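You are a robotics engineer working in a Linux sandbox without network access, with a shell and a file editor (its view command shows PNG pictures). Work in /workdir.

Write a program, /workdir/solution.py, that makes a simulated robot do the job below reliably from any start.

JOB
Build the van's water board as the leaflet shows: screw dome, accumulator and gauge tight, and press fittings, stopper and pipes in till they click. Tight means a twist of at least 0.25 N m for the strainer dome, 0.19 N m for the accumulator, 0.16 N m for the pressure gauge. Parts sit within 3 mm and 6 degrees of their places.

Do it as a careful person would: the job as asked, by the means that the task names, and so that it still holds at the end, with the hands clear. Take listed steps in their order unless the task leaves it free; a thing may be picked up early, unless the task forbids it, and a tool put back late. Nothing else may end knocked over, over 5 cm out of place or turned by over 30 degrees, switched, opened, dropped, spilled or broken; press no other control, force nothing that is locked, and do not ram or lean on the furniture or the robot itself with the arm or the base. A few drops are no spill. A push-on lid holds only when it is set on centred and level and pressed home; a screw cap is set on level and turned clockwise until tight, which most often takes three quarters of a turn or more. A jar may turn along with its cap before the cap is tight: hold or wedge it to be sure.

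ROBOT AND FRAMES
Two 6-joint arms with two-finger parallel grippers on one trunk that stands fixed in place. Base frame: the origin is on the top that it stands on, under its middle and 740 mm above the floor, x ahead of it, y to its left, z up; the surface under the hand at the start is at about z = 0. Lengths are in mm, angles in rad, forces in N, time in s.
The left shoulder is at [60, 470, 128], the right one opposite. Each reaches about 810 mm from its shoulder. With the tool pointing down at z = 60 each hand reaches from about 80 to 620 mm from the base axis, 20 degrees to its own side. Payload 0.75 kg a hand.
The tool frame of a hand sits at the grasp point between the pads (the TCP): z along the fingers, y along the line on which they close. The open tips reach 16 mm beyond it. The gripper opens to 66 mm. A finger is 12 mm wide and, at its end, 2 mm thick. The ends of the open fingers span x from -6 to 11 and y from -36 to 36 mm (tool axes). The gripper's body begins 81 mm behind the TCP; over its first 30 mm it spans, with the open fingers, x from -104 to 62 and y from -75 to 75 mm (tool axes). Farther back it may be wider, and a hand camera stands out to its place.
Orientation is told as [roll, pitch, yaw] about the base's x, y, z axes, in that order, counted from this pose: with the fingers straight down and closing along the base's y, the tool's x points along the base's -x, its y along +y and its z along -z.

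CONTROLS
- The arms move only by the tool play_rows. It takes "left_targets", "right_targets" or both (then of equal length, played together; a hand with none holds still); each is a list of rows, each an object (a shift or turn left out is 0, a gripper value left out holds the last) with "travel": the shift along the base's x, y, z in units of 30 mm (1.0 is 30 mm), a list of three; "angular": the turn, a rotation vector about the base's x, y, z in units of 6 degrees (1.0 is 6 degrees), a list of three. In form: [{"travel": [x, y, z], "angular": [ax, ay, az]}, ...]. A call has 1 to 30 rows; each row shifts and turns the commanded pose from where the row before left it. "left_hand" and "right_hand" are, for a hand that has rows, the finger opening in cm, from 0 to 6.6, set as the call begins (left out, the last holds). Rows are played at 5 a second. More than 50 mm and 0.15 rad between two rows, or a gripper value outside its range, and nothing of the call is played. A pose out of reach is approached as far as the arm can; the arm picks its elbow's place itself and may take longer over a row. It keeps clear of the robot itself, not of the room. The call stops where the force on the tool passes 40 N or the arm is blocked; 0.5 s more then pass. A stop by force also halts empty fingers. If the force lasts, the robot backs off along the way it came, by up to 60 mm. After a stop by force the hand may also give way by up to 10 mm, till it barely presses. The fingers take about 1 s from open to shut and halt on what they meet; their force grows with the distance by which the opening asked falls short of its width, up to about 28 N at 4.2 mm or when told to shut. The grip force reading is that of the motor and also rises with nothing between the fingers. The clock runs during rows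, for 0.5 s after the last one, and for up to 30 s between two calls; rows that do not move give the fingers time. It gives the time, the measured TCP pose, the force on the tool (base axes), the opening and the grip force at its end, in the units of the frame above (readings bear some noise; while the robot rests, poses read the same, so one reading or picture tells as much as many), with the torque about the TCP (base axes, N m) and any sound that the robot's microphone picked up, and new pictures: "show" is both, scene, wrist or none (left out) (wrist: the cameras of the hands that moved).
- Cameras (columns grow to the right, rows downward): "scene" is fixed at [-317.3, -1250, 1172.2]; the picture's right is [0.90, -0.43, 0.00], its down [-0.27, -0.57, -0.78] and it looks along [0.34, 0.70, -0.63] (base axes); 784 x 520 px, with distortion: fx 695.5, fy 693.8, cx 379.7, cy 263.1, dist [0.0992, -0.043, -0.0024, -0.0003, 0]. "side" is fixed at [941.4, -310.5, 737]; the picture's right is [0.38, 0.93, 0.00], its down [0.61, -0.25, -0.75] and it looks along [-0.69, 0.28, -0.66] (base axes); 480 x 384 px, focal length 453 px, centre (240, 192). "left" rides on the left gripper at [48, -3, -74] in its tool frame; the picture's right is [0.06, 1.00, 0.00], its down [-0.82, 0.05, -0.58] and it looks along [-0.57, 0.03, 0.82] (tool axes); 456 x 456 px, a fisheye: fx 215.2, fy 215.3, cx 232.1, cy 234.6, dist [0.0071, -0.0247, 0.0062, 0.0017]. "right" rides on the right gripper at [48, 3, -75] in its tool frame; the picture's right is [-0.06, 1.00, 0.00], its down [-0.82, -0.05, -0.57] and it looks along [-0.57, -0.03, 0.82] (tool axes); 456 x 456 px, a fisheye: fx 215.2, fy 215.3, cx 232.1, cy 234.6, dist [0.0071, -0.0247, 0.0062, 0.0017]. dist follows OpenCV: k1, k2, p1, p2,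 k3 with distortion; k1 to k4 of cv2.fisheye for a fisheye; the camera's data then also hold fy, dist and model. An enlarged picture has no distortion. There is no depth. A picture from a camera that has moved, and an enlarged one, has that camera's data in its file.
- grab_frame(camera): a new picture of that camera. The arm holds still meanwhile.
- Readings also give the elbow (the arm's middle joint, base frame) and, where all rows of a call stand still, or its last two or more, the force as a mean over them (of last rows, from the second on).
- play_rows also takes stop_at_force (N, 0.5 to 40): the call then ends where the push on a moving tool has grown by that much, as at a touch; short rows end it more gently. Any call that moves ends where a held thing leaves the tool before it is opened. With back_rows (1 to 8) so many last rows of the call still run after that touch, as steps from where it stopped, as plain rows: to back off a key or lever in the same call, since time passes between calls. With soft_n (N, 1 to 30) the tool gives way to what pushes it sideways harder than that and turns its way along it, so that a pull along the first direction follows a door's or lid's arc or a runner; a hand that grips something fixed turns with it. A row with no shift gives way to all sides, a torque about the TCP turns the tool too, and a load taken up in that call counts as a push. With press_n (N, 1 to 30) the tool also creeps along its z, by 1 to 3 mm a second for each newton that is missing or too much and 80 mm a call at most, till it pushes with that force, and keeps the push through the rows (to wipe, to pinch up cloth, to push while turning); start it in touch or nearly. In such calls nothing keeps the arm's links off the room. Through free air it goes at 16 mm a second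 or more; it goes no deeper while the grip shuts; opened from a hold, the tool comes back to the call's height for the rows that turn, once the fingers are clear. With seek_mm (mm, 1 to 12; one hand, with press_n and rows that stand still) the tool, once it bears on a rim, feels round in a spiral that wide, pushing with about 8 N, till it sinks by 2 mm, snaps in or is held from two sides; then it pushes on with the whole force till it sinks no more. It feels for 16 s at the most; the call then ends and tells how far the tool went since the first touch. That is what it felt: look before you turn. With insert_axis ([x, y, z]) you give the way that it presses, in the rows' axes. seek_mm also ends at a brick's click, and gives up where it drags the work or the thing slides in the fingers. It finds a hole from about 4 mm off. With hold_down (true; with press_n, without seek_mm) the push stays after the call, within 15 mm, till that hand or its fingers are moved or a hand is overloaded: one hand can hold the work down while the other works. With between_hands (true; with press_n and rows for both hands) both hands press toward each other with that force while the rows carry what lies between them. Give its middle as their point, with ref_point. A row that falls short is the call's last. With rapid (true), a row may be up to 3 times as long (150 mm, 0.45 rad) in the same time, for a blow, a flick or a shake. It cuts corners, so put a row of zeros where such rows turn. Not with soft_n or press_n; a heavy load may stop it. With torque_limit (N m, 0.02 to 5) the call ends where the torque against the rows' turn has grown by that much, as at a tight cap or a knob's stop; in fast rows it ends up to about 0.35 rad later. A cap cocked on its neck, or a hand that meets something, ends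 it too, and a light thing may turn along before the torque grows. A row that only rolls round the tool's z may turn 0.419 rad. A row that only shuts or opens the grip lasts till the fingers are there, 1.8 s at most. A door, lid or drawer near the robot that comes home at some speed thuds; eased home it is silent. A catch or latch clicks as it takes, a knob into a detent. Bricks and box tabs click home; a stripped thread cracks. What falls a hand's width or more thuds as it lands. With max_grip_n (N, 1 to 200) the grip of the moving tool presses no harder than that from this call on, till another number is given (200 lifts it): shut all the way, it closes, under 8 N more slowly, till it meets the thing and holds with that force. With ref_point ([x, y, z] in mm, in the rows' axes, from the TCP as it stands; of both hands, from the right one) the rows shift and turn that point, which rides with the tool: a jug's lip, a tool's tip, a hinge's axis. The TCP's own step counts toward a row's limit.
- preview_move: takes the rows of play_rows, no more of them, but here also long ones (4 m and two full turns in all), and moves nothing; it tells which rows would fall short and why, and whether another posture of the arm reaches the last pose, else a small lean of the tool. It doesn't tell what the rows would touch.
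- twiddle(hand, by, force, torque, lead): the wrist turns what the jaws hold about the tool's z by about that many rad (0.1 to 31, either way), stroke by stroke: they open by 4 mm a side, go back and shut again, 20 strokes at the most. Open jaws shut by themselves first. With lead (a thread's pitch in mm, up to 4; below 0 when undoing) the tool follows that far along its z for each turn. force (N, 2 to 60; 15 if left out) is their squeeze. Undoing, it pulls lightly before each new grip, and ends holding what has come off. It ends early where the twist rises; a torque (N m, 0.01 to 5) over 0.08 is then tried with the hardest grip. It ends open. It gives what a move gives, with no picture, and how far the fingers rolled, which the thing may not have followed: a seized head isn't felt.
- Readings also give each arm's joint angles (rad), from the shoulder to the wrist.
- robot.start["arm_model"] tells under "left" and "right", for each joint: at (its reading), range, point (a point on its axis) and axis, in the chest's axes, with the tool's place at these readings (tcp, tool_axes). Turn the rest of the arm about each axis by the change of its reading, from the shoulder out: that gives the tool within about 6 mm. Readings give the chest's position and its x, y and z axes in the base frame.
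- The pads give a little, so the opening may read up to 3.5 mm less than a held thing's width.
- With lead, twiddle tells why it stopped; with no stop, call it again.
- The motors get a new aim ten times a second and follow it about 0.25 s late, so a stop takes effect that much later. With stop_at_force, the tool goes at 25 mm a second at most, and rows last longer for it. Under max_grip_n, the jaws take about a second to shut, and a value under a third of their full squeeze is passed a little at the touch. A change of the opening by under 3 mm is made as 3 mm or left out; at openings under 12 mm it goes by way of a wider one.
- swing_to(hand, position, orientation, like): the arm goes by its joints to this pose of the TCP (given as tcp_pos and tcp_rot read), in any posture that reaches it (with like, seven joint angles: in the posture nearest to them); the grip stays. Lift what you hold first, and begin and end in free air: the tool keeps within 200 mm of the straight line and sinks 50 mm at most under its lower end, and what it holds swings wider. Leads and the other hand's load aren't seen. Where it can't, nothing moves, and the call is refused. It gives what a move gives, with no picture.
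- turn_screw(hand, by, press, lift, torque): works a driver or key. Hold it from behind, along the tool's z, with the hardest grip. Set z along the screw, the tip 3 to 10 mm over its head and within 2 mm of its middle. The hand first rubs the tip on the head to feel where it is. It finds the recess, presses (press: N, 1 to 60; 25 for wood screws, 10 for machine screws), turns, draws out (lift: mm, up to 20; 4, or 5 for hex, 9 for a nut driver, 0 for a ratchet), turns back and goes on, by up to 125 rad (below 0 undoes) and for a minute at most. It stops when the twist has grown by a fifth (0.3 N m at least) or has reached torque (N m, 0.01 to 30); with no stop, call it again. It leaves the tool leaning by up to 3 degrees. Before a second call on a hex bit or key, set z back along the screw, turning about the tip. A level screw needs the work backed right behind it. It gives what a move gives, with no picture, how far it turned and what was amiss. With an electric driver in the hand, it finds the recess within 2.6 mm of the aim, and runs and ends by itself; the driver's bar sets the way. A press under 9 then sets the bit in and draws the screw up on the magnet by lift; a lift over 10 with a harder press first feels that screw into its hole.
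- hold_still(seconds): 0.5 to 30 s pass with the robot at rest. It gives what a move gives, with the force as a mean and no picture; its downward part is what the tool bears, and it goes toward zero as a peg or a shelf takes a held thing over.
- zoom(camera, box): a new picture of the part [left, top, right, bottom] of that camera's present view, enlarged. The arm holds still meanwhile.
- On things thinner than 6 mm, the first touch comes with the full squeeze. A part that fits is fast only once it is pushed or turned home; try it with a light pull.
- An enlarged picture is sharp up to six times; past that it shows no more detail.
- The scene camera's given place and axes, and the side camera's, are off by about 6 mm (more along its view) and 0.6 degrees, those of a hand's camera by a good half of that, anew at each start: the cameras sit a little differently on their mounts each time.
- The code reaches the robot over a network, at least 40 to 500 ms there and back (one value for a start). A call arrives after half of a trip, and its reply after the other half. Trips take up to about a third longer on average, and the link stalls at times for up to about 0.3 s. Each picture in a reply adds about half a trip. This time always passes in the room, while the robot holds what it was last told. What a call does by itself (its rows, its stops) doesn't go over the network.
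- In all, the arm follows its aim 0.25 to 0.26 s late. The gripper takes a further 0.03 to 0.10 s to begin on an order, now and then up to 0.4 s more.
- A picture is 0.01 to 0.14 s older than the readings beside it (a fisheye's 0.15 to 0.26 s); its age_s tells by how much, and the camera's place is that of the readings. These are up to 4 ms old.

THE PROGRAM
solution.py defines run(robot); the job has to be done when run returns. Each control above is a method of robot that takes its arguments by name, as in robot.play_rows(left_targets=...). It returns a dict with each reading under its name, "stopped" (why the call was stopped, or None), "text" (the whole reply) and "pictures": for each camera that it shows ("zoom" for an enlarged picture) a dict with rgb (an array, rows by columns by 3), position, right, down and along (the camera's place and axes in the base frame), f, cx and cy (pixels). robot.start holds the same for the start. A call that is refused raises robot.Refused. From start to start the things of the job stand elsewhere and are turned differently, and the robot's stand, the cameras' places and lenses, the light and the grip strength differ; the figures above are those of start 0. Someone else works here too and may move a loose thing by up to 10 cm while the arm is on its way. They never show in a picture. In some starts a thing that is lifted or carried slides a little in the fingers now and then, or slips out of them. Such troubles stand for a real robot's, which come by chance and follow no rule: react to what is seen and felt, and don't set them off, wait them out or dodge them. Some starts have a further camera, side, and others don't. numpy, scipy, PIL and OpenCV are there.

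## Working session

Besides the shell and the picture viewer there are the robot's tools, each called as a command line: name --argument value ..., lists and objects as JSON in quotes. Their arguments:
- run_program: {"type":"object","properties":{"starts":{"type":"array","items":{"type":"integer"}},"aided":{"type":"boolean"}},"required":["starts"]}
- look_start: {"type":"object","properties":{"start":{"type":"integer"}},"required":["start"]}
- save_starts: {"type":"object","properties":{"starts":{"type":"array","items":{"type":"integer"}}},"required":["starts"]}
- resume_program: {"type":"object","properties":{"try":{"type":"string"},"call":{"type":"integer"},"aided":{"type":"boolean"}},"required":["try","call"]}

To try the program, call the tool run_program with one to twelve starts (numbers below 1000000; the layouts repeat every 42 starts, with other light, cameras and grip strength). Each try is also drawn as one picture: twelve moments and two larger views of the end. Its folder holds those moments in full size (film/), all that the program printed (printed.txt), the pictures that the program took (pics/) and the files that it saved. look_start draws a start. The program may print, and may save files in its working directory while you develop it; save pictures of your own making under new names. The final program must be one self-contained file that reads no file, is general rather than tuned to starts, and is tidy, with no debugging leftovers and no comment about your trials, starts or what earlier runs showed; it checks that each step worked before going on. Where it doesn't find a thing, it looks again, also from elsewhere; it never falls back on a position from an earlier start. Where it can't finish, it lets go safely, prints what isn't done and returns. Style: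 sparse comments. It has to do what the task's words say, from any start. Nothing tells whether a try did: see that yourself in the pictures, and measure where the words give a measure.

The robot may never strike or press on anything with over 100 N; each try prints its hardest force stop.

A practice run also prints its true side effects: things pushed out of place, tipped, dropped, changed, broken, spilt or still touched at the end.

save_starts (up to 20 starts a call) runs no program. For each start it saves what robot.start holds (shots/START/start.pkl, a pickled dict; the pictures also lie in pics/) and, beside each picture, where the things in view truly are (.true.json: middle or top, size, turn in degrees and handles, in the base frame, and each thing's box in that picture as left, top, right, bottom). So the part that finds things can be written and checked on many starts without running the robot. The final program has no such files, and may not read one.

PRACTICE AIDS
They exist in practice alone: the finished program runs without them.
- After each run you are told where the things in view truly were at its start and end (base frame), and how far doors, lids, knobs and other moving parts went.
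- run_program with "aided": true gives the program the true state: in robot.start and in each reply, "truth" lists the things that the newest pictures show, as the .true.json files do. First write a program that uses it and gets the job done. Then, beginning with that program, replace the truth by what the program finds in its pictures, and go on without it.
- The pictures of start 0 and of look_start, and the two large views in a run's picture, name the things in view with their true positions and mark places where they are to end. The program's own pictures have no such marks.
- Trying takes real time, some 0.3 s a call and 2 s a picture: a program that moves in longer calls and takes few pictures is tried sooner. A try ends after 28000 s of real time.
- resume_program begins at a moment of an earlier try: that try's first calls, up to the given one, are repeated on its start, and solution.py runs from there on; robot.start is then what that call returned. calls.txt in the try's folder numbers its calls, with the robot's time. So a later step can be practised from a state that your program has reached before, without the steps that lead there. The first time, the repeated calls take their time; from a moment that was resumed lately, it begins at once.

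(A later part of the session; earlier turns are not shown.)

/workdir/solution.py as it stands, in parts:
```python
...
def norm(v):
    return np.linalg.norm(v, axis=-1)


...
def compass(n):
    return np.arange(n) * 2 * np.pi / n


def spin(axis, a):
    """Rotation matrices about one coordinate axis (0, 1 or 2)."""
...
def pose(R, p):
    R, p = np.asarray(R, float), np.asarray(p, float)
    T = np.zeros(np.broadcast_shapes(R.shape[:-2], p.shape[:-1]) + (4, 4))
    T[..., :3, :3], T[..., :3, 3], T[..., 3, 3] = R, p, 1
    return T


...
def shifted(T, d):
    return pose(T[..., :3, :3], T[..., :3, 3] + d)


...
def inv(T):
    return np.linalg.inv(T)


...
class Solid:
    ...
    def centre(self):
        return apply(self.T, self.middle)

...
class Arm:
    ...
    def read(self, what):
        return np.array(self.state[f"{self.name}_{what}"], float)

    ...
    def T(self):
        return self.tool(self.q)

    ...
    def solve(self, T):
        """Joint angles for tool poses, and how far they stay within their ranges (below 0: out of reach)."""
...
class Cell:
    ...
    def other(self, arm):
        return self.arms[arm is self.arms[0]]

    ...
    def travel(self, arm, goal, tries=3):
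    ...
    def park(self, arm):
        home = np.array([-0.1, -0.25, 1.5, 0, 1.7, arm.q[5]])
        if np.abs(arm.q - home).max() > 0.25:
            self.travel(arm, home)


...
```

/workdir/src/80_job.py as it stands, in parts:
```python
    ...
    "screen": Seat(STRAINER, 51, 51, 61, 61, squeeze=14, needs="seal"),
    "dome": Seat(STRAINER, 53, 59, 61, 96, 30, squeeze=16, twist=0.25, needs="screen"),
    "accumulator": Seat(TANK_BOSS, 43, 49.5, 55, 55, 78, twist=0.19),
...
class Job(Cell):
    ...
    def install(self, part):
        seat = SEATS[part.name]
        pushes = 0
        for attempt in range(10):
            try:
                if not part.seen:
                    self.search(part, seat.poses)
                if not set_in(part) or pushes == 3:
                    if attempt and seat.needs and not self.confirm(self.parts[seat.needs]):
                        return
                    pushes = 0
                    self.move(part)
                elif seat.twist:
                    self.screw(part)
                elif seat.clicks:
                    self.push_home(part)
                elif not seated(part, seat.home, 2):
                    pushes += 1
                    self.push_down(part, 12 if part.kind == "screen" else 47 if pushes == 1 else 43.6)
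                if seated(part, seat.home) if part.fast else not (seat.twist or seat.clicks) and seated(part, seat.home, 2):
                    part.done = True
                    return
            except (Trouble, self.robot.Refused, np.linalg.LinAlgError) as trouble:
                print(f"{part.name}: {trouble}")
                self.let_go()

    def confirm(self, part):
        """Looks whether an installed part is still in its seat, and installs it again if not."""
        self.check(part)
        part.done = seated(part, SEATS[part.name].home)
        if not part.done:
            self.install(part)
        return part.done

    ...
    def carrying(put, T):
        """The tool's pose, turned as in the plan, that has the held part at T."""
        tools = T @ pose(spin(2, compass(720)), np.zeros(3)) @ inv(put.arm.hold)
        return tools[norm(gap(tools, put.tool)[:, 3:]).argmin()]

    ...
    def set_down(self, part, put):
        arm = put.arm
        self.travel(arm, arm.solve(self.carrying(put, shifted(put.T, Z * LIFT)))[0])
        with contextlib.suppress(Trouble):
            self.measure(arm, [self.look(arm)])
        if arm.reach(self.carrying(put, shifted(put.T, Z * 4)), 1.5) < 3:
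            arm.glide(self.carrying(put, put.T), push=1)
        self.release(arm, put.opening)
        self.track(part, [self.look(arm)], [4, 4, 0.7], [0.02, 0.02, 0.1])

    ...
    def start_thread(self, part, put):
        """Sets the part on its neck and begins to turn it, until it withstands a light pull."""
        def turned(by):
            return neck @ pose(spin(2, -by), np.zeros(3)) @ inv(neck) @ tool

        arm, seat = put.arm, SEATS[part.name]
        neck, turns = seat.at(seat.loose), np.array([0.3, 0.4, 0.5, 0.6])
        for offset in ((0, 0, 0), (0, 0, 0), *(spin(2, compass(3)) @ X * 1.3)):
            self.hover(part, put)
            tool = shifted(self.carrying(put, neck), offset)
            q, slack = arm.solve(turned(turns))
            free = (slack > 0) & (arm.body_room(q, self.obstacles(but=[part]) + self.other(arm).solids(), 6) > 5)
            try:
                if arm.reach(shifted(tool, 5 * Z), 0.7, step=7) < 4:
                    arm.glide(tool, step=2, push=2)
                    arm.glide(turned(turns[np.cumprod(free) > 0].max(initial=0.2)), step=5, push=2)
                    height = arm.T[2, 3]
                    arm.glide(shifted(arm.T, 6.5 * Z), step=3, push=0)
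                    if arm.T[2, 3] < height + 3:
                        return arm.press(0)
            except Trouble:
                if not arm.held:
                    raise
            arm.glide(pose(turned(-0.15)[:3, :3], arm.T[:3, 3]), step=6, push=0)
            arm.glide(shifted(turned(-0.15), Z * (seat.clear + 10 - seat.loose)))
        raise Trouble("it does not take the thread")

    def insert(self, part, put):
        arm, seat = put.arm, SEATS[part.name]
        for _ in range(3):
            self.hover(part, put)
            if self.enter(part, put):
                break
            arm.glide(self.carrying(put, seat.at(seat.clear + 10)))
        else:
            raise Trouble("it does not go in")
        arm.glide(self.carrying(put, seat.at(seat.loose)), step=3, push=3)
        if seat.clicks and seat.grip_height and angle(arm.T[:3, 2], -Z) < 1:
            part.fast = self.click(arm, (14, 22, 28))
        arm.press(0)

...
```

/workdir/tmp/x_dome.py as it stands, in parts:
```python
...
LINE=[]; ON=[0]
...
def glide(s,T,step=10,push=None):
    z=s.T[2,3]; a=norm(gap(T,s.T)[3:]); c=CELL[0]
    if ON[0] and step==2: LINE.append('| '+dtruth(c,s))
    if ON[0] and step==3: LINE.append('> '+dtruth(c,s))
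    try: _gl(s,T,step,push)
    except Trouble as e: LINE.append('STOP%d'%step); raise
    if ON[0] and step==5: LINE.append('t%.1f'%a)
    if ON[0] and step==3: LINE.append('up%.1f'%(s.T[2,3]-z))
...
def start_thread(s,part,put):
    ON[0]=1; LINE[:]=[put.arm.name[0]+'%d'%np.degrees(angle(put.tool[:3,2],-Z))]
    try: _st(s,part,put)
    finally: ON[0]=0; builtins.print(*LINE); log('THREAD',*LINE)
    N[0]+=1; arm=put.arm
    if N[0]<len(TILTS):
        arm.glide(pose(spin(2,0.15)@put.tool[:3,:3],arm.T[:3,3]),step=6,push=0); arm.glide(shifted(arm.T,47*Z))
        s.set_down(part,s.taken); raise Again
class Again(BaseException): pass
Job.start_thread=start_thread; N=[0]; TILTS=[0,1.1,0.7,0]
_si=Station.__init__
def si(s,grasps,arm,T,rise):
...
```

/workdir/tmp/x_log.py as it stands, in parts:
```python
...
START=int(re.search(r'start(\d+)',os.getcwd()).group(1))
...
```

```bash
cd /workdir && python3 - <<'E'
def sub(f,a,b):
    s=open(f).read(); assert s.count(a)==1,(f,a,s.count(a)); open(f,'w').write(s.replace(a,b))
J='src/80_job.py'
sub(J,"96, 30, squeeze=16, twist","96, 30, twist")
sub(J,"""                    if attempt and seat.needs and not self.confirm(self.parts[seat.needs]):
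""","""                    aside = norm(part.centre[:2] - seat.place) > 20
                    if attempt and aside and seat.needs and not self.confirm(self.parts[seat.needs]):
""")
sub(J,"""        for offset in ((0, 0, 0), (0, 0, 0), *(spin(2, compass(3)) @ X * 1.3)):
            self.hover(part, put)
            tool = shifted(self.carrying(put, neck), offset)
""","""        for _ in range(3):
            self.hover(part, put)
            tool = self.carrying(put, neck)
""")
sub(J,"height + 3:","height + 3.4:")
sub(J,"""        arm = put.arm
        self.travel(arm, arm.solve(self.carrying(put, shifted(put.T""","""        arm = put.arm
        self.park(self.other(arm))
        self.travel(arm, arm.solve(self.carrying(put, shifted(put.T""")
X='tmp/x_dome.py'
sub(X,"TILTS=[0,1.1,0.7,0]","TILTS=[0]*9; ERR=[0,0,2.5,0,3,0,2,0,0]; H=[0]")
sub(X,"    ON[0]=1; LINE[:]=[","    H[0]=0; ON[0]=1; LINE[:]=['e%.1f'%ERR[N[0]],")
sub(X,"_si=Station","""_ho=Job.hover
def hover(s,part,put):
    _ho(s,part,put)
    if ON[0] and not H[0]: put.arm.hold=inv(put.arm.T)@shifted(put.arm.T@put.arm.hold,spin(2,START+N[0]*1.3)@X*ERR[N[0]])
    H[0]+=1
Job.hover=hover
_si=Station""")
sub(X,"arm.glide(pose(spin(2,0.15)@put.tool[:3,:3],arm.T[:3,3]),step=6,push=0)","arm.glide(pose(spin(2,0.75)@arm.T[:3,:3],arm.T[:3,3]),step=6,push=0)")
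E
./build.sh tmp/x_log.py tmp/x_dome.py && python3 -m py_compile solution.py
```

```text
(no output)
```

run_program --starts '[2021,60,2018,2033]' --aided true

```text
start 2021: the program ran to its end; ended at 892 s after 496 calls; force stops 0; side effects: none; picture: runs/048_start2021/film.png
truly, at the start (base frame, mm): dome seal middle [325.0, 230.0, 19.0], turned -90.0 degrees; strainer screen middle [492.0, 399.0, 15.0], turned 90.0 degrees; strainer dome middle [202.0, 363.0, 34.0], turned -20.0 degrees; accumulator middle [292.0, 324.0, 36.0], turned -106.0 degrees; pressure gauge middle [452.0, 290.0, 32.0], turned 88.0 degrees; check fitting middle [439.0, -243.0, 21.0], turned 137.0 degrees; pipe tail middle [380.0, -320.0, 49.0], turned -90.0 degrees; check fitting middle [303.0, -364.0, 21.0], turned -11.0 degrees; pipe tail middle [380.0, -390.0, 49.0], turned -90.0 degrees; check fitting middle [439.0, -407.0, 21.0], turned -177.0 degrees; pipe tail middle [380.0, -250.0, 49.0], turned -90.0 degrees; port stopper middle [195.0, -277.0, 20.0], turned 46.0 degrees; manifold plate middle [340.0, -20.0, 36.0], turned -90.0 degrees; water kit board middle [330.0, -20.0, 15.0], turned -90.0 degrees; water board leaflet middle [610.0, 5.0, 133.0], turned -90.0 degrees
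truly, at the end (base frame, mm): dome seal middle [381.0, 89.0, 51.0], turned 90.0 degrees; strainer screen middle [382.0, 89.0, 73.0], turned -40.0 degrees; strainer dome middle [381.0, 89.0, 84.0], turned 96.0 degrees; accumulator middle [294.0, 323.0, 36.0], turned -106.0 degrees; pressure gauge middle [452.0, 290.0, 32.0], turned 88.0 degrees; check fitting middle [439.0, -243.0, 21.0], turned 137.0 degrees; pipe tail middle [380.0, -320.0, 49.0], turned -90.0 degrees; check fitting middle [303.0, -364.0, 21.0], turned -11.0 degrees; pipe tail middle [380.0, -390.0, 49.0], turned -90.0 degrees; check fitting middle [439.0, -406.0, 21.0], turned -177.0 degrees; pipe tail middle [380.0, -250.0, 49.0], turned -90.0 degrees; port stopper middle [195.0, -277.0, 20.0], turned 46.0 degrees; manifold plate middle [339.0, -19.0, 36.0], turned -90.0 degrees; water kit board middle [330.0, -20.0, 15.0], turned -90.0 degrees; water board leaflet middle [610.0, 5.0, 133.0], turned -90.0 degrees
truly, parts that move: label printer cover turns from 0 (shut) to 110 (open) degrees: -0 at the start, -0 to -0 on the way, -0 at the end
e0.0 l9 | 0,-1,5,0 t0.6 > 0,0,0,0 up1.6
e0.0 l9 | 0,1,7,3 t0.6 > -1,0,0,0 up1.5
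e2.5 l9 | -2,0,5,2 t0.6 > 0,1,0,0 up1.1
e0.0 l9 | -1,-2,9,15 t0.6 > 0,0,0,0 up2.0
e3.0 l9 | 3,-1,7,2 t0.6 > 1,-1,2,5 up4.9 | 2,-2,6,5 t0.6 > 1,-2,2,6 up8.3 | 2,-2,9,9 t0.6 > 3,-1,2,9 up4.6
dome: it does not take the thread
e3.0 l10 | 4,-2,6,2 t0.2 > 4,-5,4,1 up3.6 | 4,-1,7,2 t0.2 > 4,-5,3,1 up4.7 | 4,-1,7,2 t0.2 > 0,-1,0,0 up1.9
e0.0 l10 | 0,0,5,2 t0.2 > 0,0,0,0 up0.5
e2.0 l10 | -2,1,5,2 t0.2 > 0,0,0,0 up2.6
e0.0 l10 | 0,-1,5,1 t0.2 > 1,-1,0,0 up2.8
e0.0 l10 | 0,-1,6,0 t0.2 > 0,0,0,0 up1.3

start 60: the program ran to its end; ended at 1155 s after 649 calls; force stops 0; side effects: none; picture: runs/048_start60/film.png
truly, at the start (base frame, mm): dome seal middle [325.0, 230.0, 19.0], turned -90.0 degrees; strainer screen middle [198.0, 201.0, 31.0], turned -64.0 degrees; strainer dome middle [483.0, 364.0, 31.0], turned -74.0 degrees; accumulator middle [255.0, 312.0, 36.0], turned -64.0 degrees; pressure gauge middle [345.0, 372.0, 32.0], turned -78.0 degrees; check fitting middle [465.0, -383.0, 21.0], turned -16.0 degrees; pipe tail middle [380.0, -320.0, 49.0], turned -90.0 degrees; check fitting middle [192.0, -363.0, 21.0], turned 173.0 degrees; pipe tail middle [380.0, -390.0, 49.0], turned -90.0 degrees; check fitting middle [377.0, -455.0, 20.0], turned -126.0 degrees; pipe tail middle [380.0, -250.0, 49.0], turned -90.0 degrees; port stopper middle [545.0, -232.0, 11.0], turned 30.0 degrees; manifold plate middle [340.0, -20.0, 36.0], turned -90.0 degrees; water kit board middle [330.0, -20.0, 15.0], turned -90.0 degrees; water board leaflet middle [607.0, 1.0, 133.0], turned -90.0 degrees
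truly, at the end (base frame, mm): dome seal middle [381.0, 89.0, 51.0], turned 115.0 degrees; strainer screen middle [380.0, 89.0, 73.0], turned 90.0 degrees; strainer dome middle [381.0, 89.0, 84.0], turned -131.0 degrees; accumulator middle [255.0, 312.0, 36.0], turned -64.0 degrees; pressure gauge middle [345.0, 372.0, 32.0], turned -78.0 degrees; check fitting middle [465.0, -383.0, 21.0], turned -15.0 degrees; pipe tail middle [380.0, -320.0, 49.0], turned -90.0 degrees; check fitting middle [192.0, -363.0, 21.0], turned 173.0 degrees; pipe tail middle [380.0, -390.0, 49.0], turned -90.0 degrees; check fitting middle [377.0, -457.0, 19.0], turned -128.0 degrees; pipe tail middle [380.0, -250.0, 49.0], turned -90.0 degrees; port stopper middle [545.0, -232.0, 11.0], turned 30.0 degrees; manifold plate middle [339.0, -19.0, 36.0], turned -90.0 degrees; water kit board middle [330.0, -20.0, 15.0], turned -90.0 degrees; water board leaflet middle [607.0, 1.0, 133.0], turned -90.0 degrees
e0.0 l9 | 1,-1,5,2 t0.6 > 0,0,0,0 up0.5
e0.0 l9 | -2,-1,6,1 t0.6 > -1,0,0,0 up0.2
e2.5 l9 | -2,-1,5,2 t0.6 > -2,3,2,6 up5.8 | -2,-1,6,5 t0.6 > 0,2,1,5 up4.0 | 0,-1,6,1 t0.6 > 0,0,0,0 up0.2
e0.0 l9 | 0,1,7,1 t0.6 > 0,0,0,0 up0.2
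e3.0 l9 | 2,-3,7,1 t0.6 > 0,-4,3,1 up4.7 | 1,-2,6,4 t0.6 > 1,-1,1,4 up3.5 | 2,-2,6,3 t0.6 > 1,-1,1,3 up7.2
dome: it does not take the thread
e3.0 l10 | 1,-3,6,2 t0.6 > 0,0,0,0 up4.8 | 2,-3,6,2 t0.6 > 0,-1,0,0 up5.8 | -1,-4,5,2 t0.6 > -4,-1,3,1 up6.7
dome: it does not take the thread
e3.0 l9 | 0,-4,5,2 t0.6 > -4,-4,2,3 up2.6
e0.0 l9 | -2,-2,5,3 t0.6 > -3,-1,3,0 up3.7 | -1,-3,6,3 t0.6 > -1,-1,2,5 up5.8 | -3,-6,10,2 t0.6 > -6,-2,4,2 up6.3
dome: it does not take the thread
e0.0 l19 | 2,0,6,1 t0.4 > 0,0,0,0 up0.1
e2.0 l19 | 0,1,6,1 t0.4 > 0,0,0,0 up1.1
e0.0 l19 | 1,-1,6,2 t0.4 > 0,0,0,0 up0.5
e0.0 l19 | 1,1,4,1 t0.4 > 0,0,0,0 up1.1

start 2018: the program ran to its end; ended at 868 s after 512 calls; force stops 0; side effects: none; picture: runs/048_start2018/film.png
truly, at the start (base frame, mm): dome seal middle [325.0, 230.0, 19.0], turned -90.0 degrees; strainer screen middle [264.0, 388.0, 31.0], turned 53.0 degrees; strainer dome middle [386.0, 419.0, 32.0], turned 130.0 degrees; accumulator middle [246.0, 243.0, 36.0], turned 66.0 degrees; pressure gauge middle [455.0, 290.0, 32.0], turned 142.0 degrees; check fitting middle [300.0, -241.0, 21.0], turned 160.0 degrees; pipe tail middle [380.0, -320.0, 49.0], turned -90.0 degrees; check fitting middle [440.0, -393.0, 21.0], turned 113.0 degrees; pipe tail middle [380.0, -390.0, 49.0], turned -90.0 degrees; check fitting middle [342.0, -343.0, 21.0], turned -41.0 degrees; pipe tail middle [380.0, -250.0, 49.0], turned -90.0 degrees; port stopper middle [205.0, -169.0, 20.0], turned 39.0 degrees; manifold plate middle [340.0, -20.0, 36.0], turned -90.0 degrees; water kit board middle [330.0, -20.0, 15.0], turned -90.0 degrees; water board leaflet middle [605.0, -24.0, 133.0], turned -92.0 degrees
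truly, at the end (base frame, mm): dome seal middle [381.0, 89.0, 51.0], turned -18.0 degrees; strainer screen middle [381.0, 89.0, 73.0], turned -45.0 degrees; strainer dome middle [381.0, 89.0, 84.0], turned -24.0 degrees; accumulator middle [246.0, 243.0, 36.0], turned 65.0 degrees; pressure gauge middle [455.0, 290.0, 32.0], turned 142.0 degrees; check fitting middle [300.0, -241.0, 21.0], turned 160.0 degrees; pipe tail middle [380.0, -320.0, 49.0], turned -90.0 degrees; check fitting middle [439.0, -393.0, 21.0], turned 112.0 degrees; pipe tail middle [380.0, -390.0, 49.0], turned -90.0 degrees; check fitting middle [342.0, -343.0, 21.0], turned -40.0 degrees; pipe tail middle [380.0, -250.0, 49.0], turned -90.0 degrees; port stopper middle [205.0, -169.0, 20.0], turned 39.0 degrees; manifold plate middle [339.0, -19.0, 36.0], turned -90.0 degrees; water kit board middle [330.0, -20.0, 15.0], turned -90.0 degrees; water board leaflet middle [605.0, -24.0, 133.0], turned -92.0 degrees
e0.0 l9 | 1,-2,7,2 t0.6 > 0,0,0,0 up0.3
e0.0 l9 | -1,1,7,1 t0.6 > -1,0,0,0 up1.5
e2.5 l9 | 2,0,5,5 t0.6 > 0,-2,1,4 up4.8 | 2,0,7,3 t0.6 > 0,-1,1,3 up5.6 | 2,-1,7,2 t0.6 > 0,-1,1,3 up5.4
dome: it does not take the thread
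e2.5 l9 | 2,0,6,1 t0.6 > 1,-1,1,4 up5.1 | 2,1,7,5 t0.6 > 2,0,2,5 up3.2
e0.0 l9 | -2,-2,5,6 t0.6 > 0,4,3,1 up5.0 | -1,-1,6,1 t0.6 > 0,0,0,0 up0.9
e3.0 l9 | -4,-2,7,4 t0.6 > 2,6,4,3 up3.7 | -4,-2,4,1 t0.6 > -1,1,1,4 up4.7 | 1,-2,6,7 t0.6 > -5,-5,4,2 up1.6
e0.0 l9 | 0,-1,5,4 t0.6 > 1,0,1,3 up2.8
e2.0 l9 | 0,-3,5,6 t0.6 > -1,0,0,0 up1.6
e0.0 l9 | 0,0,6,4 t0.6 > 0,1,0,0 up0.8
e0.0 l9 | -1,-1,6,4 t0.6 > 0,0,0,0 up2.1

start 2033: the program ran to its end; ended at 720 s after 429 calls; force stops 0; side effects: none; picture: runs/048_start2033/film.png
truly, at the start (base frame, mm): dome seal middle [325.0, 280.0, 19.0], turned -90.0 degrees; strainer screen middle [208.0, 313.0, 31.0], turned 6.0 degrees; strainer dome middle [222.0, 418.0, 34.0], turned 35.0 degrees; accumulator middle [65.0, 119.0, 28.0], turned -20.0 degrees; pressure gauge middle [360.0, 393.0, 32.0], turned 93.0 degrees; check fitting middle [204.0, -235.0, 21.0], turned 107.0 degrees; pipe tail middle [380.0, -270.0, 49.0], turned -90.0 degrees; check fitting middle [200.0, -178.0, 21.0], turned -174.0 degrees; pipe tail middle [380.0, -340.0, 49.0], turned -90.0 degrees; check fitting middle [221.0, -103.0, 21.0], turned -45.0 degrees; pipe tail middle [380.0, -200.0, 49.0], turned -90.0 degrees; port stopper middle [289.0, -407.0, 14.0], turned -53.0 degrees; manifold plate middle [340.0, 30.0, 36.0], turned -90.0 degrees; water kit board middle [330.0, 30.0, 15.0], turned -90.0 degrees; water board leaflet middle [590.0, 97.0, 133.0], turned -92.0 degrees
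truly, at the end (base frame, mm): dome seal middle [381.0, 139.0, 51.0], turned 102.0 degrees; strainer screen middle [380.0, 139.0, 73.0], turned 24.0 degrees; strainer dome middle [381.0, 139.0, 84.0], turned 58.0 degrees; accumulator middle [65.0, 119.0, 28.0], turned -20.0 degrees; pressure gauge middle [360.0, 393.0, 32.0], turned 93.0 degrees; check fitting middle [204.0, -235.0, 21.0], turned 107.0 degrees; pipe tail middle [380.0, -270.0, 49.0], turned -90.0 degrees; check fitting middle [200.0, -178.0, 21.0], turned -174.0 degrees; pipe tail middle [380.0, -340.0, 49.0], turned -90.0 degrees; check fitting middle [221.0, -103.0, 21.0], turned -45.0 degrees; pipe tail middle [380.0, -200.0, 49.0], turned -90.0 degrees; port stopper middle [289.0, -407.0, 14.0], turned -63.0 degrees; manifold plate middle [339.0, 31.0, 36.0], turned -90.0 degrees; water kit board middle [330.0, 30.0, 15.0], turned -90.0 degrees; water board leaflet middle [590.0, 97.0, 133.0], turned -92.0 degrees
truly, parts that move: label printer cover turns from 0 (shut) to 110 (open) degrees: -0 at the start, -0 to -0 on the way, -0 at the end
e0.0 l10 | 1,0,6,1 t0.2 > 0,0,0,0 up2.6
e0.0 l10 | 0,-1,7,1 t0.2 > -1,0,0,0 up0.0
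e2.5 l10 | -3,0,6,1 t0.2 > 0,0,0,0 up0.1
e0.0 l10 | 2,1,5,1 t0.2 > 0,0,0,0 up0.9
e3.0 l10 | 3,-4,3,0 t0.6 > -3,-7,3,1 up3.4
e0.0 l10 | 1,-3,7,2 t0.6 > -3,-3,4,1 up6.0 | 2,-2,7,1 t0.6 > 0,0,0,0 up1.8
e2.0 l10
dome: it slipped out of the fingers
e2.0 l0 | 1,1,7,1 t0.6 > 0,0,0,0 up0.0
e0.0 l0 | 2,-1,7,1 t0.2 > 0,0,0,0 up0.1
e0.0 l0 | 0,-1,7,1 t0.2 > 0,0,0,0 up1.4
```

```bash
cd /workdir; ls; cat build.sh; wc -l src/*.py; cat src/80_job.py
```

```text
__pycache__
build.sh
pics
runs
shots
solution.py
src
start0
tmp
#!/bin/bash
# usage: build.sh [extra files appended]
cd /workdir
cat src/[0-9]*.py "$@" > solution.py
python -m py_compile solution.py && rm -rf __pycache__
  103 src/10_base.py
  199 src/20_shapes.py
  217 src/30_view.py
  128 src/40_world.py
  168 src/50_find.py
  324 src/60_arm.py
  240 src/70_cell.py
  160 src/75_plan.py
  379 src/80_job.py
 1918 total
# ---------------------------------------------------------------- the job

class Seat(NamedTuple):
    """Where a part goes. The heights are those of its lower end: fastened, set in loosely, at the mouth, and clear."""
    place: tuple
    home: float
    loose: float
    mouth: float
    clear: float
    grip_height: float = 0
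    squeeze: float = 200
    twist: float = 0
    clicks: bool = False
    needs: str = None

    def at(self, height):
        return at([*self.place, height])

    @property
    def poses(self):
        return self.at(self.home), self.at(self.loose)


SEATS = {
    "seal": Seat(STRAINER, 49, 56, 61, 65),
    "screen": Seat(STRAINER, 51, 51, 61, 61, squeeze=14, needs="seal"),
    "dome": Seat(STRAINER, 53, 59, 61, 96, 30, twist=0.25, needs="screen"),
    "accumulator": Seat(TANK_BOSS, 43, 49.5, 55, 55, 78, twist=0.19),
    "gauge": Seat(GAUGE_BOSS, 43, 48.5, 55, 55, 42, twist=0.16),
    **{f"{name} fitting": Seat(PORTS[name], 37, 38.5, 55, 55, 50, clicks=True) for name in COLOURS},
    "stopper": Seat(PORTS["spare"], 37, 39.5, 55, 55, clicks=True),
    **{f"{name} pipe": Seat(PORTS[name], 79, 80.5, 97, 97, 54, clicks=True, needs=f"{name} fitting") for name in COLOURS},
}
STEPS = [["seal"], ["screen"], ["dome"], ["accumulator"], ["gauge"],
         [f"{name} fitting" for name in COLOURS] + ["stopper"], [f"{name} pipe" for name in COLOURS]]
FINGERTIP = 16.5
WRIST_DRAG, MOST_TURN = 0.15, 32.0


def seated(part, height, within=3.0):
    """Tells whether the part stands over its seat with its lower end no higher than that."""
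    upward = abs(part.axis[2]) if part.kind in REVERSIBLE else part.axis[2]
    end = part.centre - part.axis * np.sign(part.axis[2]) * part.length / 2
    return (part.seen and upward > np.cos(0.04 * within) and norm(end[:2] - SEATS[part.name].place) < within
            and end[2] < height + within * 0.7)


def set_in(part):
    return seated(part, SEATS[part.name].loose, 9 if part.kind == "seal" else 4.5)


def plumb(T, place):
    return pose(between(T[:3, 2], -Z) @ T[:3, :3], place)


class Job(Cell):
    taken = None

    def install(self, part):
        seat = SEATS[part.name]
        pushes = 0
        for attempt in range(10):
            try:
                if not part.seen:
                    self.search(part, seat.poses)
                if not set_in(part) or pushes == 3:
                    aside = norm(part.centre[:2] - seat.place) > 20
                    if attempt and aside and seat.needs and not self.confirm(self.parts[seat.needs]):
                        return
                    pushes = 0
                    self.move(part)
                elif seat.twist:
                    self.screw(part)
                elif seat.clicks:
                    self.push_home(part)
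                elif not seated(part, seat.home, 2):
                    pushes += 1
                    self.push_down(part, 12 if part.kind == "screen" else 47 if pushes == 1 else 43.6)
                if seated(part, seat.home) if part.fast else not (seat.twist or seat.clicks) and seated(part, seat.home, 2):
                    part.done = True
                    return
            except (Trouble, self.robot.Refused, np.linalg.LinAlgError) as trouble:
                print(f"{part.name}: {trouble}")
                self.let_go()

    def confirm(self, part):
        """Looks whether an installed part is still in its seat, and installs it again if not."""
        self.check(part)
        part.done = seated(part, SEATS[part.name].home)
        if not part.done:
            self.install(part)
        return part.done

    def let_go(self):
        """Puts back what a hand holds, and draws the hands away from what is near them."""
        for arm in self.arms:
            with contextlib.suppress(Trouble, self.robot.Refused):
                if arm.held and not set_in(arm.held):
                    arm.glide(shifted(arm.T, Z * LIFT))
                    self.set_down(arm.held, self.taken)
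            with contextlib.suppress(Trouble, self.robot.Refused):
                if arm.held and not set_in(arm.held):
                    arm.glide(dropped(arm.held, arm.held.T) @ inv(arm.hold), push=0)
                    arm.held.seen = False
            with contextlib.suppress(Trouble, self.robot.Refused):
                if arm.held or arm.room(arm.q[None], self.obstacles(), 12)[0] < 10:
                    self.release(arm, min(arm.width + 12, OPEN))

    def move(self, part):
        """Takes the part to its seat, or to a place from which it can be taken there."""
        seat = SEATS[part.name]
        goal = seat.at(seat.clear if part.kind == "seal" else seat.loose)
        leg = plan(part, goal, seat.clear + 22 - goal[2, 3], self.arms, self.obstacles(but=[part]))
        if not leg:
            part.seen = False
            raise Trouble("no grasp has room")
        take, put = leg
        part.T, part.fast = take.T, False
        with take.arm.trying(take.tool):
            self.pick(part, take)
        with put.arm.trying(put.tool):
            if put.T is not goal:
                return self.set_down(part, put)
            {"seal": self.lower_over_neck, "dome": self.start_thread}.get(part.kind, self.insert)(part, put)
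            self.release(put.arm, put.opening)
        self.check(part)

    def pick(self, part, take):
        arm = take.arm
        self.park(self.other(arm))
        arm.grip(take.opening)
        self.travel(arm, arm.solve(backed(take.tool, APPROACH))[0])
        if not self.track(part, [self.look(arm)], [2, 2, 0.7], [0.02, 0.02, 0.06]):
            raise Trouble("it is not where it was")
        middle = apply(take.T, part.middle)
        tool = shifted(pose(between(take.T[:3, 2], part.axis), np.zeros(3)) @ shifted(take.tool, -middle), part.centre)
        arm.reach(backed(tool, 32), 2)
        if arm.reach(tool, 1.2, step=7) > 4:
            part.seen = False
            raise Trouble("the fingers do not get round it")
        arm.grip(0, SEATS[part.name].squeeze)
        if not -4 < arm.width - take.span < 2:
            part.seen = False
            raise Trouble("the fingers missed it")
        slip = gap(inv(arm.T) @ tool, np.eye(4)) * [1, 0, 1, 0, 1, 0]
        arm.held, arm.hold = part, nudged(np.eye(4), slip) @ inv(tool) @ part.T
        self.taken = take._replace(T=part.T)
        loose = [other for other in self.known(but=[part]) if not other.done]
        arm.glide(shifted(arm.T, LIFT * way_out(part, loose)), step=7)

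    @staticmethod
    def carrying(put, T):
        """The tool's pose, turned as in the plan, that has the held part at T."""
        tools = T @ pose(spin(2, compass(720)), np.zeros(3)) @ inv(put.arm.hold)
        return tools[norm(gap(tools, put.tool)[:, 3:]).argmin()]

    @staticmethod
    def release(arm, opening):
        arm.held = None
        arm.grip(opening)
        arm.glide(backed(arm.T, APPROACH))

    def set_down(self, part, put):
        arm = put.arm
        self.park(self.other(arm))
        self.travel(arm, arm.solve(self.carrying(put, shifted(put.T, Z * LIFT)))[0])
        with contextlib.suppress(Trouble):
            self.measure(arm, [self.look(arm)])
        if arm.reach(self.carrying(put, shifted(put.T, Z * 4)), 1.5) < 3:
            arm.glide(self.carrying(put, put.T), push=1)
        self.release(arm, put.opening)
        self.track(part, [self.look(arm)], [4, 4, 0.7], [0.02, 0.02, 0.1])

    def hover(self, part, put):
        """Holds the part just over its seat, measured from two sides."""
        arm, seat = put.arm, SEATS[part.name]
        self.travel(arm, arm.solve(self.carrying(put, seat.at(seat.clear + 22)))[0])
        watcher = self.other(arm)
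        watcher.grip(OPEN)
        self.measure(arm, self.inspect(watcher, np.r_[seat.place, seat.clear + 8], 150, [self.look(arm)], but=[part]))
        arm.reach(self.carrying(put, seat.at(seat.clear + 6)), 2.5)
        self.measure(arm, [self.look(arm), self.look(watcher)])

    def lower_over_neck(self, part, put):
        """Brings the part so low that neither it nor the fingertips quite touch the neck."""
        seat = SEATS[part.name]
        self.hover(part, put)
        tool = self.carrying(put, seat.at(seat.mouth + 2.5))
        if put.arm.reach(shifted(tool, Z * max(seat.mouth + 2.5 + FINGERTIP - tool[2, 3], 0)), 0.7, step=7) > 5:
            raise Trouble("it does not go over the neck")

    def start_thread(self, part, put):
        """Sets the part on its neck and begins to turn it, until it withstands a light pull."""
        def turned(by):
            return neck @ pose(spin(2, -by), np.zeros(3)) @ inv(neck) @ tool

        arm, seat = put.arm, SEATS[part.name]
        neck, turns = seat.at(seat.loose), np.array([0.3, 0.4, 0.5, 0.6])
        for _ in range(3):
            self.hover(part, put)
            tool = self.carrying(put, neck)
            q, slack = arm.solve(turned(turns))
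            free = (slack > 0) & (arm.body_room(q, self.obstacles(but=[part]) + self.other(arm).solids(), 6) > 5)
            try:
                if arm.reach(shifted(tool, 5 * Z), 0.7, step=7) < 4:
                    arm.glide(tool, step=2, push=2)
                    arm.glide(turned(turns[np.cumprod(free) > 0].max(initial=0.2)), step=5, push=2)
                    height = arm.T[2, 3]
                    arm.glide(shifted(arm.T, 6.5 * Z), step=3, push=0)
                    if arm.T[2, 3] < height + 3.4:
                        return arm.press(0)
            except Trouble:
                if not arm.held:
                    raise
            arm.glide(pose(turned(-0.15)[:3, :3], arm.T[:3, 3]), step=6, push=0)
            arm.glide(shifted(turned(-0.15), Z * (seat.clear + 10 - seat.loose)))
        raise Trouble("it does not take the thread")

    def insert(self, part, put):
        arm, seat = put.arm, SEATS[part.name]
        for _ in range(3):
            self.hover(part, put)
            if self.enter(part, put):
                break
            arm.glide(self.carrying(put, seat.at(seat.clear + 10)))
        else:
            raise Trouble("it does not go in")
        arm.glide(self.carrying(put, seat.at(seat.loose)), step=3, push=3)
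        if seat.clicks and seat.grip_height and angle(arm.T[:3, 2], -Z) < 1:
            part.fast = self.click(arm, (14, 22, 28))
        arm.press(0)

    def enter(self, part, put):
        """Lowers the part into the mouth, circling if it stands on the rim. Tells whether it went in."""
        arm, seat = put.arm, SEATS[part.name]
        inside = max(seat.mouth - 3.5, seat.loose + 2.5)
        if arm.reach(self.carrying(put, seat.at(seat.mouth + 2.5)), 0.7, step=6) > 4:
            return False
        arm.glide(self.carrying(put, seat.at(inside - 2)), step=2, push=3)
        for radius in (1.2, 2.2, 3.2):
            if part.T[2, 3] > inside:
                circle = shifted(self.carrying(put, seat.at(inside)), spin(2, compass(12)) @ X * radius)
                arm.follow(arm.solve(circle)[0], step=1, push=4)
        return part.T[2, 3] < inside and norm(part.T[:2, 3] - seat.place) < 7

    def click(self, arm, pushes):
        """Pushes ever harder until it clicks. Tells whether it did."""
        self.state["sounds"].clear()
        for push in pushes:
            arm.press(push)
            if push > 20 and re.search("snap|click", " ".join(self.state["sounds"])):
                return True
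        return False

    def check(self, part):
        """Looks from two sides at how the part stands in its seat."""
        seat = SEATS[part.name]
        middle = np.r_[seat.place, seat.home + part.length / 2]
        views = []
        for arm in sorted(self.arms, key=lambda arm: norm(arm.T[:3, 3] - middle)):
            if norm(arm.T[:3, 3] - middle) < 200:
                views.append(self.look(arm))
            else:
                views = self.inspect(arm, middle, 170, views, but=[part])
        self.track(part, views, also=seat.poses)

    @contextlib.contextmanager
    def straddling(self, part, height, opening, across=(0, 0)):
        """Keeps a hand over the seated part, in line with it, with the TCP at that height of the part.
        across: the line on which the fingers should stand."""
        place = np.r_[SEATS[part.name].place, part.centre[2] - part.length / 2 + height]
        arm = min(self.arms, key=lambda arm: norm(arm.shoulder - place))
        lean, turn = grid((0, 0.25, 0.5), np.linspace(-np.pi / 2, np.pi / 2, 13)).T
        tools = aim(place, arm.heading(place), np.array([0 * lean, lean, lean]), turn)
        tools[2] = backed(tools[2], max(part.length - height + 32, 20))
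        q, slack = arm.solve(tools)
        obstacles = self.obstacles(but=[part])
        room = np.min([arm.body_room(way, obstacles, 8) for way in q], 0)
        best = (lean + np.abs(turn) - 12 * np.abs(tools[0, :, :2, 1] @ across) - room / 2
                + 40 * np.maximum(0.2 - slack[2], 0) + arm.risk(q[2]) / 4).argmin()
        self.park(self.other(arm))
        arm.grip(opening)
        with arm.trying(tools[2, best]):
            self.travel(arm, q[2, best])
            self.look(arm)
            arm.reach(tools[2, best], 1.5)
            if lean[best]:
                arm.glide(tools[1, best], step=7)
            arm.reach(tools[0, best], 0.7, step=7)
            yield arm
            arm.press(0)
            arm.grip(opening)
            arm.follow(q[:, best], step=10)

    def push_down(self, part, opening):
        """Pushes the seal down the neck with both fingertips, or the screen into its recess."""
        seat = SEATS[part.name]
        height = part.length + FINGERTIP + 3 + part.radius * norm(part.axis[:2])
        across = unit(part.axis[:2] + RANDOM.normal(0, 0.03, 2))
        with self.straddling(part, height, opening, across) as arm:
            arm.glide(shifted(arm.T, Z * (seat.home + part.length + FINGERTIP - arm.T[2, 3])), step=2, push=3)
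            for push in (8, 16, 24):
                arm.press(push)
                if arm.T[2, 3] < seat.home + part.length + FINGERTIP + 0.5:
                    break
        self.check(part)

    def push_home(self, part):
        height = SEATS[part.name].grip_height
        with self.straddling(part, height or part.length + FINGERTIP + 2, 2 * part.radius + 12 if height else 0) as arm:
            arm.grip(0)
            part.fast = self.click(arm, (5, 16, 23, 28, 31))
        self.check(part)
        part.fast = part.fast or seated(part, SEATS[part.name].home - 1.5)

    def screw(self, part):
        """Runs the part down stroke by stroke with a light grip, then tightens it with a firm one."""
        def grip_at(roll, squeeze):
            arm.reach(plumb(arm.T, place), 1.5)
            arm.follow([np.r_[arm.q[:5], roll * arm.sign]])
            arm.reach(plumb(arm.T, place), 0.8)
            arm.grip(0, squeeze)
            if abs(arm.width + 1 - 2 * part.radius) > 3:
                part.seen = False
                raise Trouble("the fingers missed it")
            arm.press(3)

        seat = SEATS[part.name]
        opening = min(2 * part.radius + 13, OPEN)
        place = np.r_[seat.place, (seat.home + seat.loose) / 2 + seat.grip_height]
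        drags = [WRIST_DRAG]
        with self.straddling(part, seat.grip_height, opening) as arm:
            first, stroke = self.free_stroke(arm, part)
            for _ in range(int(MOST_TURN / stroke) + 3):
                grip_at(first, 16)
                try:
                    arm.twist(stroke, torque_limit=0.12)
                    drags.append(arm.torque)
                except Stalled:
                    arm.grip(opening)
                    grip_at(np.clip(arm.q[5] * arm.sign, first, first + stroke - 0.2), 200)
                    part.fast = arm.wind_up(1.5 * seat.twist + np.median(drags) + 0.14)
                arm.grip(opening)
                if part.fast:
                    break
        self.check(part)

    def free_stroke(self, arm, part):
        """The beginning and the length of the longest turn for which the hand has room."""
        rolls = np.arange(-2.6, 2.65, 0.1)
        postures = np.c_[np.tile(arm.solve(shifted(arm.T, -5 * Z))[0][:5], (len(rolls), 1)), rolls * arm.sign]
        room = arm.room(postures, self.obstacles(but=[part]), 2)
        now = np.abs(rolls - arm.q[5] * arm.sign).argmin()
        blocked = np.r_[-2.7, rolls[room < room[now] - 1.5], 2.7]
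        low, high = blocked[blocked < rolls[now]].max() + 0.1, blocked[blocked > rolls[now]].min() - 0.1
        stroke = np.clip(high - low, 0.5, 3.8)
        return (low + high - stroke) / 2, stroke

    def build(self):
        for arm in self.arms:
            self.look(arm, self.robot.start["pictures"][arm.name])
        for _ in range(3):
            with contextlib.suppress(Trouble, self.robot.Refused):
                if not all(part.seen for part in self.parts.values()):
                    self.survey()
        for step in STEPS:
            for name in step * 2:
                part, needs = self.parts[name], SEATS[name].needs
                if not part.done and (not needs or self.parts[needs].done):
                    self.install(part)
        for arm in self.arms * 2:
            with contextlib.suppress(Trouble, self.robot.Refused):
                self.park(arm)
        undone = [name for name in SEATS if not self.parts[name].done]
        print("Not done: " + ", ".join(undone) if undone else "The water board is built.")


def run(robot):
    Job(robot).build()
```

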